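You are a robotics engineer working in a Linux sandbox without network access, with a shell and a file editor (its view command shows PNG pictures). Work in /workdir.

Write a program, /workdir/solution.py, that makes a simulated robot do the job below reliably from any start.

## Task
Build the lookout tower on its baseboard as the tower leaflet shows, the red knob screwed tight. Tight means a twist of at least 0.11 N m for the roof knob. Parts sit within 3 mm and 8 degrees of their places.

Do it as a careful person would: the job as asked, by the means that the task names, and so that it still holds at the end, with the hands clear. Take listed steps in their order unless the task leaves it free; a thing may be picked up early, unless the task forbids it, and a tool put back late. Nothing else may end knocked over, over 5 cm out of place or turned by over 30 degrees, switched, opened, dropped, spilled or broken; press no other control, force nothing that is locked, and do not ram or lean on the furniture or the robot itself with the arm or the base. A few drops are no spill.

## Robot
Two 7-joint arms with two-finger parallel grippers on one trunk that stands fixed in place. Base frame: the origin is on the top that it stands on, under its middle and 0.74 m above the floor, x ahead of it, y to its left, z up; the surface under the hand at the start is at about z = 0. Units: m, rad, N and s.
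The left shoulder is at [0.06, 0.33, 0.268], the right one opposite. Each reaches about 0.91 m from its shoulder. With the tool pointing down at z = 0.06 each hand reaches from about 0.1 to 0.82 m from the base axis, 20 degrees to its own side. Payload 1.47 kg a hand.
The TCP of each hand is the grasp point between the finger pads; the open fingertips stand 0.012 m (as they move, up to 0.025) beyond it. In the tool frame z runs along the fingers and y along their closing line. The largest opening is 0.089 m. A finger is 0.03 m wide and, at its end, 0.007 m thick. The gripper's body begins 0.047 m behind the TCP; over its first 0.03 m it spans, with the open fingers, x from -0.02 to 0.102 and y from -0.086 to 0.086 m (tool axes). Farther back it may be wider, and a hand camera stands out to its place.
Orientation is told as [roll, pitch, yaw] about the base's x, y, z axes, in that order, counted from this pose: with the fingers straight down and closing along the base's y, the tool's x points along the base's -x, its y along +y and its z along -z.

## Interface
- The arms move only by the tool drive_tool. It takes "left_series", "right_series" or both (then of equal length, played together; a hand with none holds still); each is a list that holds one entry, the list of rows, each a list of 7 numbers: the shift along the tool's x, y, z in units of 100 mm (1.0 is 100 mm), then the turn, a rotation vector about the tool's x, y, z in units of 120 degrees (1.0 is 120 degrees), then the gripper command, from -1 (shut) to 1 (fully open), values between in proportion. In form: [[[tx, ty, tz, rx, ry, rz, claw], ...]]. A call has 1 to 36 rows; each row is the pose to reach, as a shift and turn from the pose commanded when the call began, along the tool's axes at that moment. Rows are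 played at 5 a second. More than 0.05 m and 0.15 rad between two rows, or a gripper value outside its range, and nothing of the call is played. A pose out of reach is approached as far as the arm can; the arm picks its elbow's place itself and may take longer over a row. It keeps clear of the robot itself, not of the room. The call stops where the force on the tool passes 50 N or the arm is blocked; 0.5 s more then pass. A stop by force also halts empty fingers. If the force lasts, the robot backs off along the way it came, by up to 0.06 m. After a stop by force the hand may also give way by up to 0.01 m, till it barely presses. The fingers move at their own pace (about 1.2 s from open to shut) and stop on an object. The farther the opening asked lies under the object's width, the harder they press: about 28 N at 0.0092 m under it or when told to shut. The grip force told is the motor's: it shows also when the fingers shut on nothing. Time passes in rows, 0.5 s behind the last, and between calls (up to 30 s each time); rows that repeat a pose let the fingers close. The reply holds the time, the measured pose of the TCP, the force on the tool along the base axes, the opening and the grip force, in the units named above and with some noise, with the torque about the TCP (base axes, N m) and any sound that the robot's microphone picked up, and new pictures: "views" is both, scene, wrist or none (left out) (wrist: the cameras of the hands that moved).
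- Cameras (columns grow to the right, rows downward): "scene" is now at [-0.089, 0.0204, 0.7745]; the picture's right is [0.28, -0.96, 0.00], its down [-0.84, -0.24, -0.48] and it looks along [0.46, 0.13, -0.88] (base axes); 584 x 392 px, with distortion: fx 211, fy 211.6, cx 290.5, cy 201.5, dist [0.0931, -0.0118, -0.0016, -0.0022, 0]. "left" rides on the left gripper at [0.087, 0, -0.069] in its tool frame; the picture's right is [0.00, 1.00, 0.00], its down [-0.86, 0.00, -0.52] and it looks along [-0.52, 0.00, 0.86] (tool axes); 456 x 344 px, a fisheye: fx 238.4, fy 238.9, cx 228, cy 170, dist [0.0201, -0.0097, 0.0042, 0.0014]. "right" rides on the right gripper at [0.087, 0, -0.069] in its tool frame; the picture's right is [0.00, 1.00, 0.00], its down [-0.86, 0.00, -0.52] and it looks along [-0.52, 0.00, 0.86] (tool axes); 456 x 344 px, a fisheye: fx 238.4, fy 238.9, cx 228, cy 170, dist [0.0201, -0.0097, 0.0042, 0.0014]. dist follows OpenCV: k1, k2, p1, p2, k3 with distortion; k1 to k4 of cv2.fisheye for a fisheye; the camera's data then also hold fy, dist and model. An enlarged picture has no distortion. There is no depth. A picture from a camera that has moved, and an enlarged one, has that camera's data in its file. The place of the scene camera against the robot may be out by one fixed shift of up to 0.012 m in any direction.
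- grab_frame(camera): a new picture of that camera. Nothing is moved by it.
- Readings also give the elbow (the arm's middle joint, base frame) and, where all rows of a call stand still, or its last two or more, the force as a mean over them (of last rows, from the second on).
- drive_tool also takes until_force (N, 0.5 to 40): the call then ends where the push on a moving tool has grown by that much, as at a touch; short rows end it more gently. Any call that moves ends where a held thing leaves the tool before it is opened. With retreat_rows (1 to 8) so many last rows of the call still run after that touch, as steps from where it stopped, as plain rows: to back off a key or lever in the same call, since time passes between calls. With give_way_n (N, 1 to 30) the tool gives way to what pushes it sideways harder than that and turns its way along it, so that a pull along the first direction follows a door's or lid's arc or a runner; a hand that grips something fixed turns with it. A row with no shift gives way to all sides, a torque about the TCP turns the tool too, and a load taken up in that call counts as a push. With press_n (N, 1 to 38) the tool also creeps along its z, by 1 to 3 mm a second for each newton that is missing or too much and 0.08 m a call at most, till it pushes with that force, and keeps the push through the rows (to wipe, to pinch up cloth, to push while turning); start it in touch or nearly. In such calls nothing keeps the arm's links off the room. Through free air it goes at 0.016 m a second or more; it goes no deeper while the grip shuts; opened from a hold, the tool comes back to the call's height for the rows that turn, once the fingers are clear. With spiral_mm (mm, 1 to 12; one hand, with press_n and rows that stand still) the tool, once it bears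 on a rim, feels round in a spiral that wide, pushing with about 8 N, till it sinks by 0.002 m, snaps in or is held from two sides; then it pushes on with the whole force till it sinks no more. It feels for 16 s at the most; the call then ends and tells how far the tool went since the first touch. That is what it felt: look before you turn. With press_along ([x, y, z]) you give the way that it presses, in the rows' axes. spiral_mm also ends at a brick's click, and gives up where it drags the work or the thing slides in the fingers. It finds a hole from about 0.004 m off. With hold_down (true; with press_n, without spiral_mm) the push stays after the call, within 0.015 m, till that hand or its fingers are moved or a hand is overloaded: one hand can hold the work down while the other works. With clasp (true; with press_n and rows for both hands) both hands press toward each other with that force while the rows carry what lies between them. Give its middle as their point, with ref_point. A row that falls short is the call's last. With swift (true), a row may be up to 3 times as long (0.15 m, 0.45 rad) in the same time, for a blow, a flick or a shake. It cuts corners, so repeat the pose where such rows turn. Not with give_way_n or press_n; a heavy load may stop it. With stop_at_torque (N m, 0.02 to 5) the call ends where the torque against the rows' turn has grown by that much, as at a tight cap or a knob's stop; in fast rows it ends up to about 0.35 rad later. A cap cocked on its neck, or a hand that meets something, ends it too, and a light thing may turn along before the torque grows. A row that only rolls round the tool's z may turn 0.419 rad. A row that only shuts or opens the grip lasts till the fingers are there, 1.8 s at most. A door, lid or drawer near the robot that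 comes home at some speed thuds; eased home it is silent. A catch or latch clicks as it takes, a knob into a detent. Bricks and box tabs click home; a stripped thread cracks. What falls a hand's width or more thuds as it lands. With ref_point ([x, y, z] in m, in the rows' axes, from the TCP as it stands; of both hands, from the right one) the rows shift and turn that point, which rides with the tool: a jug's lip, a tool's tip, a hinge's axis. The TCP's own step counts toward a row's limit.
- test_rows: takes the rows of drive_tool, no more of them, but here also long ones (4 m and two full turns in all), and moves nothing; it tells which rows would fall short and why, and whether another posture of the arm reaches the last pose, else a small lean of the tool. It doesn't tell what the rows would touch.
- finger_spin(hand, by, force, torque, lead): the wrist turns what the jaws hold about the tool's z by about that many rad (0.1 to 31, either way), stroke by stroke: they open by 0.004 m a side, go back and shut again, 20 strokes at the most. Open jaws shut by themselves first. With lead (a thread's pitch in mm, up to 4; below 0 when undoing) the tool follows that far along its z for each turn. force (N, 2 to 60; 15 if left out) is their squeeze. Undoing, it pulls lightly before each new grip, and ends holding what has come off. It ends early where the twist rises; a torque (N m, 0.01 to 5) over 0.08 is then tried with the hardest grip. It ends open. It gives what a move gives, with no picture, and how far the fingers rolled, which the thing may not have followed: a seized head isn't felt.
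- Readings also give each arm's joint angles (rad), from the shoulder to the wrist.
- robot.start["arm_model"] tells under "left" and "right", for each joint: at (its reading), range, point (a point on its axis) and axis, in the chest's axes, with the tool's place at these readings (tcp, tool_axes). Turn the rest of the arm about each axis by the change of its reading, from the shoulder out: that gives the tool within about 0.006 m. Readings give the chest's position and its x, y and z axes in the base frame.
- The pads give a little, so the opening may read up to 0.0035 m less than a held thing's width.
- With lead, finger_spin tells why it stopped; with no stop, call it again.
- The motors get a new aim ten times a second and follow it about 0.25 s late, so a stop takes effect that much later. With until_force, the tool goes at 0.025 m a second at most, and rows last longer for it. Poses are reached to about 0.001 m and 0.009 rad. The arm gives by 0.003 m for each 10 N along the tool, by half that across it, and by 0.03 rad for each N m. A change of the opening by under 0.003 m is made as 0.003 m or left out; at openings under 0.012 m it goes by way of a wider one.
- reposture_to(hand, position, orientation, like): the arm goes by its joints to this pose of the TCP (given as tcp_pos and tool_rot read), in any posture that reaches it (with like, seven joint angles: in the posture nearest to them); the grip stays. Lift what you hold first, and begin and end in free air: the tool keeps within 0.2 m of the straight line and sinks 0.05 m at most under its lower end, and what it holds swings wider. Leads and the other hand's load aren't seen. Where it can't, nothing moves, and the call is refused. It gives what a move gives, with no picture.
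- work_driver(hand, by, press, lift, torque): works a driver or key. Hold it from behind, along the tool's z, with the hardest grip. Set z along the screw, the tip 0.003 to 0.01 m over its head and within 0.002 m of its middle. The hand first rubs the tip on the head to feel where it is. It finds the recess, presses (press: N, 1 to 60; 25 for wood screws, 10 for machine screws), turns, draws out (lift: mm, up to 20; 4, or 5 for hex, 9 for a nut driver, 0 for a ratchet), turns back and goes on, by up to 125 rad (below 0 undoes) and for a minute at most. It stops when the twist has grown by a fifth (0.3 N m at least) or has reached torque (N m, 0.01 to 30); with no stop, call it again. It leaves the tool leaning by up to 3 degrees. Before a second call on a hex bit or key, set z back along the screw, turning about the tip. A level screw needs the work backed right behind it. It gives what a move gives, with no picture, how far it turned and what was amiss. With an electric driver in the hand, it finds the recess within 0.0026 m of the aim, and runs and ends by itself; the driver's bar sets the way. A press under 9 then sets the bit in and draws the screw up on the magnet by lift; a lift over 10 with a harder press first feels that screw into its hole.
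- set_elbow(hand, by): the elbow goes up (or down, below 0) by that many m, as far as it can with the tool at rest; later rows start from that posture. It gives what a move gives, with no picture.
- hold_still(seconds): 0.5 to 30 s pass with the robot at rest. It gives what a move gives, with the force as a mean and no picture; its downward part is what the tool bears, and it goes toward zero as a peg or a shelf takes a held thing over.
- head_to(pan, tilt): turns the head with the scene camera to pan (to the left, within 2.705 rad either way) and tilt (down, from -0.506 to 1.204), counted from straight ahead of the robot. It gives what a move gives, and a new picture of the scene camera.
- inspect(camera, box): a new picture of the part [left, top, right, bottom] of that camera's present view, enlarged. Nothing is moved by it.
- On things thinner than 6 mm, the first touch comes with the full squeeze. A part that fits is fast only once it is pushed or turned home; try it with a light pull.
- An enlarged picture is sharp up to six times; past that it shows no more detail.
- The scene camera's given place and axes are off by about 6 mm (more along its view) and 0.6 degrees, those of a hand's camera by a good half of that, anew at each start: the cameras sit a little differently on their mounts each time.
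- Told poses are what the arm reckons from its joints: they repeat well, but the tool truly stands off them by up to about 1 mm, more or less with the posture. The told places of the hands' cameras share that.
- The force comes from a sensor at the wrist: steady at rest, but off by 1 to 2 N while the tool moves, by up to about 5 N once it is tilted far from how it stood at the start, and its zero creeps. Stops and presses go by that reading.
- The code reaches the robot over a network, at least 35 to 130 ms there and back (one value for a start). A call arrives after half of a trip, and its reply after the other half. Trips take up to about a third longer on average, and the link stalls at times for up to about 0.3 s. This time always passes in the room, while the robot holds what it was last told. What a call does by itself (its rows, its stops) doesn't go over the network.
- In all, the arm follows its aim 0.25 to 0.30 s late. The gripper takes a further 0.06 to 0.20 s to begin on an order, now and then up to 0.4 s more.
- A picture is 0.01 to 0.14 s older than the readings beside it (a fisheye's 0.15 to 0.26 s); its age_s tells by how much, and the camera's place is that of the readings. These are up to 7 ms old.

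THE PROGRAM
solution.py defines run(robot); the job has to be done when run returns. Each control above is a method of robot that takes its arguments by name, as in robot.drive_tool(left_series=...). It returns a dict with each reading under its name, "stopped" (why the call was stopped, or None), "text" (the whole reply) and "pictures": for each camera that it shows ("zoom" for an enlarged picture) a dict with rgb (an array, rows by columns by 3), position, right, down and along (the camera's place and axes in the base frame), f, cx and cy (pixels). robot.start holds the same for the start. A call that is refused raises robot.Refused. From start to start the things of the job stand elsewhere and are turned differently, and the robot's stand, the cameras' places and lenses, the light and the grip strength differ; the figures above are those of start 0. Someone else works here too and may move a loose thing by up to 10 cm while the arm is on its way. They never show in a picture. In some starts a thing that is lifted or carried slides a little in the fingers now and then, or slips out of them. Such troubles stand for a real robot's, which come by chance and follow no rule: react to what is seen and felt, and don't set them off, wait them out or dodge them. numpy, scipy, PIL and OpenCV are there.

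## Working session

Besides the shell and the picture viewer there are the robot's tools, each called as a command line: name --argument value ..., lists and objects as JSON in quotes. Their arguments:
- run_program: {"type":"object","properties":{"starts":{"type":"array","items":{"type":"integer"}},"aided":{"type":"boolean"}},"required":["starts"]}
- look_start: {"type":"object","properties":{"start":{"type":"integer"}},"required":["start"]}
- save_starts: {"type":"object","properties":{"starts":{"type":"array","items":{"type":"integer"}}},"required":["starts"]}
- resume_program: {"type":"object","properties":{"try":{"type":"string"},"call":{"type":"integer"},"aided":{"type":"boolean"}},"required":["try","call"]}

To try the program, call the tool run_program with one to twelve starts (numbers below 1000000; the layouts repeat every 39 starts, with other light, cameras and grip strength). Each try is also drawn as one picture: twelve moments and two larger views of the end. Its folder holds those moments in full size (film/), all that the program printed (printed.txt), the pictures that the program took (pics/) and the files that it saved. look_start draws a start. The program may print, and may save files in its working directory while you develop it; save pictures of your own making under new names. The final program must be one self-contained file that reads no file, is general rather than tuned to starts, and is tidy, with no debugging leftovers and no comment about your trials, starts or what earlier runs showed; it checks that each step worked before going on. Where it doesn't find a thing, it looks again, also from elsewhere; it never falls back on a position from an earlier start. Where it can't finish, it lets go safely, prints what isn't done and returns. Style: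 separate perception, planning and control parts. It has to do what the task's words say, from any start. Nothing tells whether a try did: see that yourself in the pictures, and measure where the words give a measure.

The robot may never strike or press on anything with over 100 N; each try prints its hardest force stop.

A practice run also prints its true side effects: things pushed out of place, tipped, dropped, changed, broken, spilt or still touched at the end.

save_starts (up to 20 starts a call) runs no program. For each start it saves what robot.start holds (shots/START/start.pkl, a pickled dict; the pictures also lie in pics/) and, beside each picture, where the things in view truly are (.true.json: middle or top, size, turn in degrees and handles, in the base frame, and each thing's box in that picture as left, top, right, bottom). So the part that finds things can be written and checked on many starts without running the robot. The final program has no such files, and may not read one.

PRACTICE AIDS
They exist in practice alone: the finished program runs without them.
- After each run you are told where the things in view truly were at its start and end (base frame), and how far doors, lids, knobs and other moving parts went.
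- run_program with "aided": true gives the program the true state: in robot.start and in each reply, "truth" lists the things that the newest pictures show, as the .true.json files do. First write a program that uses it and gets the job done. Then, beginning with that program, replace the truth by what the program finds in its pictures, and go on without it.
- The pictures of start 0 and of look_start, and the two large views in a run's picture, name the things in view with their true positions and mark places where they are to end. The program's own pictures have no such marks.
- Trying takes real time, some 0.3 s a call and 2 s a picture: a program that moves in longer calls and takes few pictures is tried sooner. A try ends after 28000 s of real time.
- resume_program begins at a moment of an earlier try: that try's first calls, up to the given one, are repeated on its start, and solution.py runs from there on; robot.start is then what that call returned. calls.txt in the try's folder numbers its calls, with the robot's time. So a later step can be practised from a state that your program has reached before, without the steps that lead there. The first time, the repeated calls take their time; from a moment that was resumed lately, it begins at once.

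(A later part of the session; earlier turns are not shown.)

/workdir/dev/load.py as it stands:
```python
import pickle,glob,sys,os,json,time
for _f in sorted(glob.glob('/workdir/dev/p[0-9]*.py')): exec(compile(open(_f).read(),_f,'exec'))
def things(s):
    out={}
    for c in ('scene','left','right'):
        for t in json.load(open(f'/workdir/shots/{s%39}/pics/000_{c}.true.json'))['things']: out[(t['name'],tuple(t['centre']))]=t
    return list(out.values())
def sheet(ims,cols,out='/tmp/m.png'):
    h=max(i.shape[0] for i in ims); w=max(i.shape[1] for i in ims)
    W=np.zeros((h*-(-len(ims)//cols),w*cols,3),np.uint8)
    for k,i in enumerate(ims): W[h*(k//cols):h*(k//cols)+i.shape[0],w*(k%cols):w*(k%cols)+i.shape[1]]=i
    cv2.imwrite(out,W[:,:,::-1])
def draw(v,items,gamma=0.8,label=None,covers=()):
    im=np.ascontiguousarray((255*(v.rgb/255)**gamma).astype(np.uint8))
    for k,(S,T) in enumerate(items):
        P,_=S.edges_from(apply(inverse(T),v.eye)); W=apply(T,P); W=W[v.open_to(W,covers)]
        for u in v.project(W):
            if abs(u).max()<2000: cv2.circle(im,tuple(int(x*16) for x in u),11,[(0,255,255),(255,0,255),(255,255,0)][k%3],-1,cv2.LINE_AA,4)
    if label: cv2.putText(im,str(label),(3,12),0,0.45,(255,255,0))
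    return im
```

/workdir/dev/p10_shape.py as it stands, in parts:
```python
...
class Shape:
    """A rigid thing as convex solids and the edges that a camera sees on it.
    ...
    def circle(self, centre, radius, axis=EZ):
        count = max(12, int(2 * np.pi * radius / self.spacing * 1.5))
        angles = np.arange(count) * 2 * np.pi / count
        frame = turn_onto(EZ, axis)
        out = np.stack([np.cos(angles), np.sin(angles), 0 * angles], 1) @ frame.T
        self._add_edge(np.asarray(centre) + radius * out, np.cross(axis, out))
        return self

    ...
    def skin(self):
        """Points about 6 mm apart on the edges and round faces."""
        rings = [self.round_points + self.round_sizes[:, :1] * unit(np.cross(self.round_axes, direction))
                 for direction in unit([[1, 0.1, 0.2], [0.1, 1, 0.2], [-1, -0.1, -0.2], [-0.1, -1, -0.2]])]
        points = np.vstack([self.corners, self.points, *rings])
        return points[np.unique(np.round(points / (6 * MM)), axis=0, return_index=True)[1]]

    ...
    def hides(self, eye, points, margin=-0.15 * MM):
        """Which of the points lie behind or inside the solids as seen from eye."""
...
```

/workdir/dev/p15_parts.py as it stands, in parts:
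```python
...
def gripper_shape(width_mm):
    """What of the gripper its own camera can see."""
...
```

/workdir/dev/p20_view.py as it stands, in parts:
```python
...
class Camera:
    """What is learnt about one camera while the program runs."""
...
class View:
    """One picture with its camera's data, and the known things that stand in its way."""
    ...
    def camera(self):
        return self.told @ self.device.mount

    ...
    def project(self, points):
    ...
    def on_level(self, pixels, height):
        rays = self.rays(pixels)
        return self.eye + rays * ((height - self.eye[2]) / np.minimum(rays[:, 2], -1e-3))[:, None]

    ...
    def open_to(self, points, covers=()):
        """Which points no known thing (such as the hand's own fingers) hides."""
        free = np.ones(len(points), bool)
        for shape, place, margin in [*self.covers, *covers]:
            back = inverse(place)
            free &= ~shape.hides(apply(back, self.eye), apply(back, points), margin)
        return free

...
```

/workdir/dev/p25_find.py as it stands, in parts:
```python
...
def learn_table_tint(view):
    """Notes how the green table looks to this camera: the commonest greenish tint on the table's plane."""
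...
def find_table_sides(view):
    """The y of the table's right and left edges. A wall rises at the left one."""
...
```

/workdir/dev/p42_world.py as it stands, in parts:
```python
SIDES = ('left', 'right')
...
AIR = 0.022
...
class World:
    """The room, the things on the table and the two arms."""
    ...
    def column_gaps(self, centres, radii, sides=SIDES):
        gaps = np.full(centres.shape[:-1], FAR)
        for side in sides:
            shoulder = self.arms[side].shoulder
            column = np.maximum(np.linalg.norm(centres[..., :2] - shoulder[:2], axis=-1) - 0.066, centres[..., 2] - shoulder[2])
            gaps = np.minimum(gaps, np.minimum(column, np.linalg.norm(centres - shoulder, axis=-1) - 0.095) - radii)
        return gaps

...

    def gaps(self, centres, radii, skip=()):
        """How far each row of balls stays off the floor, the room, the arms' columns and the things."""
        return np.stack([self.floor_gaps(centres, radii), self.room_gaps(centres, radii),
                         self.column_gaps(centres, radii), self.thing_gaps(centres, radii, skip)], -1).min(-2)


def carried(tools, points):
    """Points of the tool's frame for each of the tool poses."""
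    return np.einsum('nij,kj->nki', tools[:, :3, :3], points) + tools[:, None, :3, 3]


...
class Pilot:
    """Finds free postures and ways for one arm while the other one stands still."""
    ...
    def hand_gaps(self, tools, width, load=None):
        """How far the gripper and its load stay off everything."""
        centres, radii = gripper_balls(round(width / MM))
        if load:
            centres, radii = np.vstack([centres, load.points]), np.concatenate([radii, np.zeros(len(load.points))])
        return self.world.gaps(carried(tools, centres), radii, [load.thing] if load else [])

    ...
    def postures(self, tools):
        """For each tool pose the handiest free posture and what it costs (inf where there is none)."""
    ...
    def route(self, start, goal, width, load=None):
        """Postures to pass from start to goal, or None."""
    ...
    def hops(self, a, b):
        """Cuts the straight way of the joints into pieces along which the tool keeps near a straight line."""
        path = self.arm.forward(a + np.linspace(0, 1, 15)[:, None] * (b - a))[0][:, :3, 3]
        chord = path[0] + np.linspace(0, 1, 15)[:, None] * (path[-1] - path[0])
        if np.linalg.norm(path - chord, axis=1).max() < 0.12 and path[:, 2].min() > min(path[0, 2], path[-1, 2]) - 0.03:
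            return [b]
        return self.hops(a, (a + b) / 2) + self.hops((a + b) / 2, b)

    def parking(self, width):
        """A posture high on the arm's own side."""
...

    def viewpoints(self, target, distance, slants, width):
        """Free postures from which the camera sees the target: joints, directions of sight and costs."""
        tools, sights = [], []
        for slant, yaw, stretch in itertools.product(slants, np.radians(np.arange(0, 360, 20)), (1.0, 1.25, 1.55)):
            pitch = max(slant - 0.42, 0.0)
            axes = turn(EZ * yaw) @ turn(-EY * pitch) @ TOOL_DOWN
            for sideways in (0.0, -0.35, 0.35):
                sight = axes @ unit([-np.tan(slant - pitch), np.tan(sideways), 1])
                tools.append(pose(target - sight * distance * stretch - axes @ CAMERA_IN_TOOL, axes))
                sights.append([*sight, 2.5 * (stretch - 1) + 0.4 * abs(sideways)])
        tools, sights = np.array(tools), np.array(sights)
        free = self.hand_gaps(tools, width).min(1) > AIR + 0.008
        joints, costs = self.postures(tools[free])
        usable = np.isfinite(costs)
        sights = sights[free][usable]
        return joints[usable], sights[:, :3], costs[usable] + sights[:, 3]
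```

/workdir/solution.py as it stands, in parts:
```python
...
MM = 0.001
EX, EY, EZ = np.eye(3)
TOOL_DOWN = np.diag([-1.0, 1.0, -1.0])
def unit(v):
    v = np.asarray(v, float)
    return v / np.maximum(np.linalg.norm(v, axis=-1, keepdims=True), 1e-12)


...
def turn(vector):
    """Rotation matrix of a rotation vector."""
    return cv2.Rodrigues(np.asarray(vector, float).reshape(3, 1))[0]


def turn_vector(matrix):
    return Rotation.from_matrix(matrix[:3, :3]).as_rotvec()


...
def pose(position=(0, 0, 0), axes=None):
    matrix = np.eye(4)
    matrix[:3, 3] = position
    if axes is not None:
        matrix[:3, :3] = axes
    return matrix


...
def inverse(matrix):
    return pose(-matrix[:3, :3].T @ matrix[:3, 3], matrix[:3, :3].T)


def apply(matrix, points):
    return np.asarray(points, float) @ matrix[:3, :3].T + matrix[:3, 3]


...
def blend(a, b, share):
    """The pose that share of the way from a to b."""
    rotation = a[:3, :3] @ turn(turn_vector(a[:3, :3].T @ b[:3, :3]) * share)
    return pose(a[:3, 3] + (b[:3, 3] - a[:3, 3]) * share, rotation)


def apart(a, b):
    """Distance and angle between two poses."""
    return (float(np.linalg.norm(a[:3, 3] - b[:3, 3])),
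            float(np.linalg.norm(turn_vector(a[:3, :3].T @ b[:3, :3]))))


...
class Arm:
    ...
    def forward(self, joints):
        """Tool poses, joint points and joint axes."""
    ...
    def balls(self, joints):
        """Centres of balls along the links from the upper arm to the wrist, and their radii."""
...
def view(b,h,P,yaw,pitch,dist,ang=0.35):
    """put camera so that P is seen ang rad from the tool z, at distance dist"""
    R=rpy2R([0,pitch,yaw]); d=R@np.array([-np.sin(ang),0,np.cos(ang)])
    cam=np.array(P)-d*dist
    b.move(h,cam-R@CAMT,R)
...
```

View /tmp/m.png

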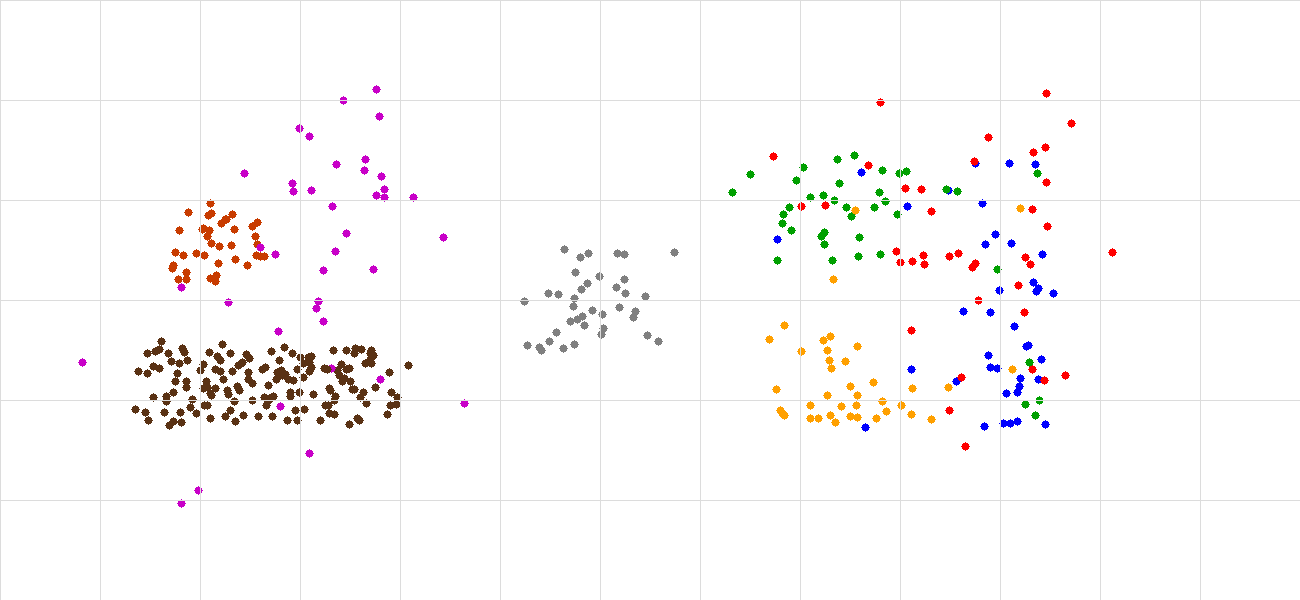

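```bash
cd /workdir && cat > dev/p60_hand.py <<'EOF'


# ======================================================================================
# Control
# ======================================================================================

class Trouble(Exception):
    """Something did not go as planned."""


class Rig:
    """The robot and its latest readings."""

    def __init__(self, robot):
        self.robot, self.readings = robot, dict(robot.start)

    def call(self, control, **arguments):
        try:
            reply = getattr(self.robot, control)(**arguments)
        except self.robot.Refused as refusal:
            raise Trouble(f'{control} was refused: {refusal}') from None
        self.readings.update(reply)
        return reply


class Hand:
    """One arm with its gripper and its camera."""

    def __init__(self, rig, world, side):
        self.rig, self.world, self.side = rig, world, side
        self.pilot, self.device = Pilot(world, side), Camera()
        self.lens = View(rig.readings['pictures'][side], self.device)
        self.lens_in_tool = inverse(self.tool) @ self.lens.told
        self.opening = MAX_OPENING
        self.load = None
        self.other = None
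        self.at_rest = True

    def _reading(self, name):
        return np.array(self.rig.readings[f'{self.side}_{name}'], float)

    @property
    def tool(self):
        return pose(self._reading('tcp_pos'), Rotation.from_euler('xyz', self._reading('tool_rot')).as_matrix() @ TOOL_DOWN)

    @property
    def joints(self):
        return self._reading('joint angles')

    @property
    def width(self):
        return float(self._reading('width'))

    @property
    def force(self):
        return self._reading('wrist_force')

    def _move(self, control, **arguments):
        self.at_rest = False
        try:
            return self.rig.call(control, **arguments)
        finally:
            self.other.pilot.other_joints = self.joints

    def drive(self, poses, **options):
        """Takes the tool through these poses, counted from where it is measured; tells why it stopped, if it did."""
        claw = float(np.clip(2 * self.opening / MAX_OPENING - 1, -1, 1))
        for first in range(0, len(poses), 36):
            steps = [inverse(self.tool) @ target for target in poses[first:first + 36]]
            rows = [[*map(float, step[:3, 3] * 10), *map(float, turn_vector(step) / np.radians(120)), claw] for step in steps]
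            stopped = self._move('drive_tool', **{f'{self.side}_series': [rows]}, **options)['stopped']
            if stopped:
                return stopped
        return None

    def line(self, target, step=0.02, **options):
        start = self.tool
        distance, angle = apart(start, target)
        count = int(max(distance / step, angle / 0.1)) + 1
        return self.drive([blend(start, target, k / count) for k in range(1, count + 1)], **options)

    def rest(self):
        if not self.at_rest:
            self.rig.call('hold_still', seconds=0.5)
            self.at_rest = True

    def settle(self, target):
        """Brings the measured pose as near to the target as the arm allows."""
        for _ in range(4):
            self.rest()
            distance, angle = apart(self.tool, target)
            if distance < 0.3 * MM and angle < 0.004:
                break
            if self.line(target):
                raise Trouble('the hand met something')

    def set_opening(self, opening):
        self.opening = float(np.clip(opening, 0, MAX_OPENING))
        self.drive([self.tool])

    def travel(self, goal):
        """Goes to a posture through free air."""
        if np.abs(goal - self.joints).max() < 0.02:
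            return
        way = self.pilot.route(self.joints, goal, self.width, self.load)
        if way is None:
            raise Trouble('no free way for the arm')
        for a, b in zip([self.joints, *way], way):
            for joints in self.pilot.hops(a, b):
                tool = self.pilot.arm.forward(joints)[0][0]
                orientation = Rotation.from_matrix(tool[:3, :3] @ TOOL_DOWN).as_euler('xyz')
                stopped = self._move('reposture_to', hand=self.side, position=tool[:3, 3].tolist(),
                                     orientation=orientation.tolist(), like=joints.tolist())['stopped']
                if stopped or np.abs(self.joints - joints).max() > 0.5:
                    raise Trouble(f'the arm did not get to its posture: {stopped}')

    def park(self):
        self.travel(self.pilot.parking(self.width))

    def look(self, point, radius):
        """An enlarged picture of what lies within radius of the point."""
        self.rest()
        self.lens.told = self.tool @ self.lens_in_tool
        size = np.array(self.lens.rgb.shape[1::-1])
        half = np.clip(self.lens.focal[0] * np.arctan2(radius, np.linalg.norm(point - self.lens.eye)), 38, size[1] / 2)
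        centre = np.clip(self.lens.project(point), half, size - half)
        box = [int(round(edge)) for edge in (*(centre - half), *(centre + half))]
        picture = self.rig.call('inspect', camera=self.side, box=box)['pictures']['zoom']
        covers = [(gripper_shape(round(self.width / MM)), self.tool, 1.5 * MM)]
        covers += [(links_shape(hand.pilot.arm, hand.joints), np.eye(4), 0.0) for hand in (self, self.other)]
        return View(picture, self.device, covers)

    def look_around(self, point, radius, distance, slants, count, earlier=(), aim=None):
        """Pictures of one place from up to count sides, unlike each other and the earlier ones."""
        joints, sights, costs = self.pilot.viewpoints(point, distance, slants, self.width, aim)
        seen = [unit(point - view.eye) for view in earlier]
        views = []
        while len(views) < count and np.isfinite(costs).any():
            novelty = np.arccos(np.clip(sights @ np.transpose(seen), -1, 1)).min(1) if seen else 0.0
            best = np.argmin(costs + 0.35 * self.pilot.arm.travel(self.joints, joints) - 4 * np.minimum(novelty, 0.9))
            costs[best] = np.inf
            if self.pilot.route(self.joints, joints[best], self.width, self.load):
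                self.travel(joints[best])
                views.append(self.look(point, radius))
                seen.append(sights[best])
        return views
EOF
python3 - <<'EOF'
p='/workdir/dev/p42_world.py'
s=open(p).read()
a=s.index("    def viewpoints(")
s=s[:a]+'''    def viewpoints(self, target, distance, slants, width, aim=None):
        """Free postures from which the camera sees the target, or the thing aimed at: joints, sights and costs."""
        tools, sights, costs = [], [], []
        for slant, yaw, stretch in itertools.product(slants, np.radians(np.arange(0, 360, 20)), (1.0, 1.25, 1.55)):
            pitch = max(slant - 0.45, 0.0)
            axes = turn(EZ * yaw) @ turn(-EY * pitch) @ TOOL_DOWN
            for sideways in (0.0, -0.3, 0.3):
                sights.append(axes @ unit([-np.tan(slant - pitch), np.tan(sideways), 1]))
                tools.append(pose(target - sights[-1] * distance * stretch - axes @ CAMERA_IN_TOOL, axes))
                costs.append(3 * (stretch - 1) + 0.5 * abs(sideways))
        tools, sights, costs = np.array(tools), np.array(sights), np.array(costs)
        cases = np.flatnonzero(self.hand_gaps(tools, width).min(1) > AIR + 0.008)
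        joints, strain = self.postures(tools[cases])
        cases, joints, strain = (values[np.isfinite(strain)] for values in (cases, joints, strain))
        eyes = carried(tools[cases], CAMERA_IN_TOOL[None])[:, 0]
        blocked = [self.world.blocked_share(eye, target, aim) for eye in eyes]
        return joints, sights[cases], costs[cases] + strain + 4 * np.array(blocked)
'''
s=s.replace('''    def gaps(self, centres, radii, skip=()):
        """How far each row''','''    def covers(self, point, skip=()):
        """The things that may hide something near the point."""
        return [thing.cover for thing in self.leaflets + self.parts
                if thing not in skip and np.linalg.norm(thing.middle - point) < thing.part.shape.radius + 0.25]

    def blocked_share(self, eye, target, aim=None):
        """How much of the thing aimed at, or else of the target, is hidden from eye."""
        points = target[None] if aim is None else apply(aim.place, aim.part.shape.skin[::8])
        hidden = (self.column_gaps(eye + np.linspace(0, 1, 12)[:, None] * (target - eye), 0.0) < 0).any() | np.zeros(len(points), bool)
        for shape, place, _ in self.covers(target, [aim]) if aim else ():
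            hidden |= shape.hides(apply(inverse(place), eye), apply(inverse(place), points))
        return hidden.mean()

    def gaps(self, centres, radii, skip=()):
        """How far each row''')
s=s.replace('''def carried(tools, points):''','''def links_shape(arm, joints):
    """The column and the first links of an arm, as far as they stand in a camera's way."""
    stations = np.vstack([arm.shoulder * [1, 1, 0], arm.shoulder, arm.balls(joints)[0][0, [1, 3, 7]]]) / MM
    shape = Shape()
    for a, b, radius in zip(stations, stations[1:], (66, 70, 70, 50)):
        shape.rod(a, b + 40 * unit(b - a), radius, edges='')
    return shape


def carried(tools, points):''')
open(p,'w').write(s)
EOF
cat > dev/devlog.py <<'EOF'


# ---------------- dev only ----------------
import pickle, time, traceback
np.set_printoptions(precision=4, suppress=True, linewidth=200)
VIEWS = []
_look = Hand.look
def _logged_look(self, point, radius):
    v = _look(self, point, radius)
    v.tag = f'{len(VIEWS):03d}'; v.side = self.side
    rec = dict(pic=self.rig.readings['pictures']['zoom'], side=self.side, tool=self.tool, width=self.width, point=np.array(point), radius=radius,
               joints={h.side: h.joints for h in (self, self.other)}, mount=self.device.mount.copy(), t=self.rig.readings['t'], truth=self.rig.readings.get('truth'),
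               load=None if self.load is None else (self.load.thing.part.name, self.load.in_tool.copy()),
               parts=[(t.part.name, t.place.copy()) for t in self.world.things])
    VIEWS.append(rec)
    pickle.dump(rec, open(f'v{v.tag}.pkl', 'wb'))
    return v
Hand.look = _logged_look
_call = Rig.call
NCALL = [0]
def _logged_call(self, control, **a):
    NCALL[0] += 1
    try:
        r = _call(self, control, **a)
    except Trouble as e:
        print(f'  #{NCALL[0]} {control} REFUSED {e}'); raise
    if control not in ('inspect', 'hold_still') and (VERBOSE or r.get('stopped')):
        side = a.get('hand') or ('left' if 'left_series' in a else 'right')
        opts = {k: v for k, v in a.items() if k not in ('hand', 'left_series', 'right_series', 'position', 'orientation', 'like')}
        rows = len(a.get(side + '_series', [[]])[0])
        print(f"  #{NCALL[0]} t={r['t']} {control} {side} n={rows} {opts} pos={r[side+'_tcp_pos']} rot={r[side+'_tool_rot']} F={r[side+'_wrist_force']} w={r[side+'_width']} {r['stopped'] or ''}")
        extra = [l for l in r['text'].split('\n') if l and not l.split(':')[0].startswith(('t', 'left_', 'right_', 'chest', 'head'))]
        if extra and extra != [r['stopped']]: print('     ', ' / '.join(extra)[:600])
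    return r
Rig.call = _logged_call
VERBOSE = False
def true(robot, name):
    return [t for t in robot.start['truth'] if t['name'] == name]
EOF
cat > dev/m_survey.py <<'EOF'
def run(robot):
    rig = Rig(robot)
    scene = View(robot.start['pictures']['scene'], Camera()); learn_table_tint(scene)
    world = World(robot.start, find_table_sides(scene))
    hands = {s: Hand(rig, world, s) for s in SIDES}
    for s, h in hands.items():
        h.other = hands[h.pilot.other_side]; h.pilot.other_joints = h.other.joints
    pickle.dump(robot.start, open('start.pkl', 'wb'))
    for h in hands.values(): h.park()
    base = np.array(true(robot, 'tower baseboard')[0]['centre'])
    for s, back in (('left', 0.28), ('right', 0.92)):
        h = hands[s]
        v = h.look_around(np.array([0.3, world.wall - 0.6, 0.0]), 0.24, 0.4, (0.3,), 1)
        v += h.look_around(base, 0.13, 0.3, (0.2, 0.45, 0.7), 4, v)
        v = h.look_around(np.array([0.3, world.wall - back, 0.02]), 0.27, 0.42, (0.3, 0.5), 4)
        h.park()
        print(s, 'done', len(VIEWS), rig.readings['t'])
EOF
cat > build.sh <<'EOF'
#!/bin/bash
# ./build.sh final | ./build.sh dev [main file]
cd /workdir
if [ "$1" = final ]; then cat dev/p[0-9]*.py > solution.py
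else cat dev/p[0-9]*.py dev/devlog.py ${@:2} > solution.py; fi
python3 -c "import ast;ast.parse(open('/workdir/solution.py').read())" && wc -l solution.py
EOF
chmod +x build.sh; ./build.sh dev dev/m_survey.py
```

```text
1299 solution.py
```

run_program --starts '[0,11]' --aided true

```text
start 0: the program ran to its end; ended at 89 s after 59 calls; force stops 0; side effects: none; picture: runs/008_start0/film.png
truly, at the start (base frame, m): tower baseboard middle [0.347, 0.149, 0.018], turned 90.0 degrees; tower leg middle [0.239, 0.595, 0.067], turned -99.0 degrees; tower leg middle [0.229, 0.534, 0.067], turned -99.0 degrees; tower leg middle [0.22, 0.473, 0.067], turned -99.0 degrees; tower leg middle [0.211, 0.412, 0.067], turned -99.0 degrees; brace frame middle [0.371, 0.532, 0.022], turned -99.0 degrees; tower platform middle [0.181, -0.165, 0.061], turned -178.0 degrees; lookout room middle [0.309, -0.27, 0.031], turned 26.0 degrees; tower roof middle [0.408, -0.113, 0.027], turned -15.0 degrees; toy ladder middle [0.5, 0.423, 0.051], turned -98.0 degrees; roof knob middle [0.231, -0.266, 0.021], turned 78.0 degrees; tower leaflet middle [0.604, -0.075, 0.133], turned -90.0 degrees; lookout board middle [0.32, -0.181, 0.005], turned -76.0 degrees; trestle board middle [0.314, 0.49, 0.009], turned -99.0 degrees
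truly, at the end (base frame, m): tower baseboard middle [0.347, 0.149, 0.018], turned 90.0 degrees; tower leg middle [0.239, 0.595, 0.067], turned -99.0 degrees; tower leg middle [0.229, 0.534, 0.067], turned -99.0 degrees; tower leg middle [0.22, 0.473, 0.067], turned -99.0 degrees; tower leg middle [0.211, 0.412, 0.067], turned -99.0 degrees; brace frame middle [0.371, 0.532, 0.022], turned -99.0 degrees; tower platform middle [0.181, -0.165, 0.061], turned -178.0 degrees; lookout room middle [0.309, -0.27, 0.031], turned 26.0 degrees; tower roof middle [0.408, -0.113, 0.027], turned -15.0 degrees; toy ladder middle [0.5, 0.423, 0.051], turned -98.0 degrees; roof knob middle [0.231, -0.266, 0.021], turned 78.0 degrees; long rough log middle [0.218, -0.57, 0.137], turned -91.0 degrees; short rough log middle [0.172, -0.55, 0.137], turned -92.0 degrees; long notched log middle [0.372, -0.549, 0.145], turned -91.0 degrees; longest rough log middle [0.305, -0.6, 0.137], turned -89.0 degrees; long notched log middle [0.407, -0.55, 0.145], turned -91.0 degrees
left done 9 46.7
right done 18 89.1

start 11: the program ran to its end; ended at 99 s after 58 calls; force stops 0; side effects: none; picture: runs/008_start11/film.png
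truly, at the start (base frame, m): tower baseboard middle [0.302, -0.036, 0.018], turned -136.0 degrees; tower leg middle [0.249, 0.383, 0.067], turned -94.0 degrees; tower leg middle [0.244, 0.321, 0.067], turned -94.0 degrees; tower leg middle [0.24, 0.259, 0.067], turned -94.0 degrees; tower leg middle [0.236, 0.197, 0.067], turned -94.0 degrees; brace frame middle [0.385, 0.33, 0.022], turned -94.0 degrees; tower platform middle [0.249, -0.263, 0.061], turned -143.0 degrees; lookout room middle [0.174, -0.446, 0.029], turned -158.0 degrees; tower roof middle [0.427, -0.499, 0.027], turned -157.0 degrees; toy ladder middle [0.194, 0.258, 0.077], turned 102.0 degrees; roof knob middle [0.3, -0.44, 0.021], turned 21.0 degrees; steamer leaflet middle [0.604, 0.185, 0.133], turned -90.0 degrees; lookout board middle [0.329, -0.364, 0.005], turned -94.0 degrees; tower leaflet middle [0.599, -0.279, 0.133], turned -91.0 degrees; long notched log middle [0.407, -0.75, 0.145], turned -91.0 degrees; long notched log middle [0.442, -0.75, 0.145], turned -90.0 degrees
truly, at the end (base frame, m): tower baseboard middle [0.302, -0.036, 0.018], turned -136.0 degrees; tower leg middle [0.249, 0.383, 0.067], turned -94.0 degrees; tower leg middle [0.244, 0.321, 0.067], turned -94.0 degrees; tower leg middle [0.24, 0.259, 0.067], turned -94.0 degrees; tower leg middle [0.236, 0.197, 0.067], turned -94.0 degrees; brace frame middle [0.385, 0.33, 0.022], turned -94.0 degrees; tower platform middle [0.249, -0.263, 0.061], turned -143.0 degrees; lookout room middle [0.174, -0.446, 0.029], turned -158.0 degrees; tower roof middle [0.427, -0.499, 0.027], turned -157.0 degrees; toy ladder middle [0.194, 0.258, 0.077], turned 102.0 degrees; roof knob middle [0.3, -0.44, 0.021], turned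 21.0 degrees; long notched log middle [0.372, -0.749, 0.145], turned -90.0 degrees; short rough log middle [0.172, -0.75, 0.137], turned -91.0 degrees; long rough log middle [0.218, -0.77, 0.137], turned -91.0 degrees; shortest rough log middle [0.125, -0.74, 0.137], turned -90.0 degrees; mitre lock knob middle [0.017, -0.72, 0.187], turned to -0.0 degrees (shut 0.0, open 120.0)
truly, parts that move: mitre lock knob turns from 0 (shut) to 120 (open) degrees: -0 at the start, -0 to -0 on the way, -0 at the end
left done 9 54.0
right done 18 98.8
```

```bash
cd /workdir && cat >> dev/load.py <<'EOF'
class Run:
    """A saved survey run."""
    def __init__(s,path):
        s.path=path; s.start=pickle.load(open(path+'/start.pkl','rb'))
        v=View(s.start['pictures']['scene'],Camera()); learn_table_tint(v); s.scene=v
        s.world=World(s.start,find_table_sides(v)); s.dev={h:Camera() for h in SIDES}
        s.recs=[pickle.load(open(f,'rb')) for f in sorted(glob.glob(path+'/v[0-9]*.pkl'))]
        s.views=[s.view(r) for r in s.recs]
    def view(s,r):
        covers=[(gripper_shape(round(r['width']/MM)),r['tool'],1.5*MM)]+[(links_shape(s.world.arms[h],r['joints'][h]),np.eye(4),0.0) for h in SIDES]
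        v=View(r['pic'],s.dev[r['side']],covers); v.side=r['side']; return v
def runof(s,pat='*'):
    return sorted(glob.glob(f'/workdir/runs/{pat}_start{s}'))[-1]
EOF
cat > /tmp/a.py <<'EOF'
exec(open('/workdir/dev/load.py').read())
R=Run(runof(int(sys.argv[1])))
ims=[]
for k in (0,1,2,3,5,6,7,8,14,15,16,17):
    v=R.views[k]; im=v.rgb.copy()
    g=np.stack(np.meshgrid(np.arange(4,456,12),np.arange(4,456,12)),-1).reshape(-1,2)
    P=v.on_level(g,0.0); 
    for u in g[~v.open_to(P)]: cv2.circle(im,(int(u[0]),int(u[1])),1,(255,0,255),-1)
    ims.append(im)
sheet(ims,4)
EOF
python3 /tmp/a.py 11
```

```text
(no output)
```

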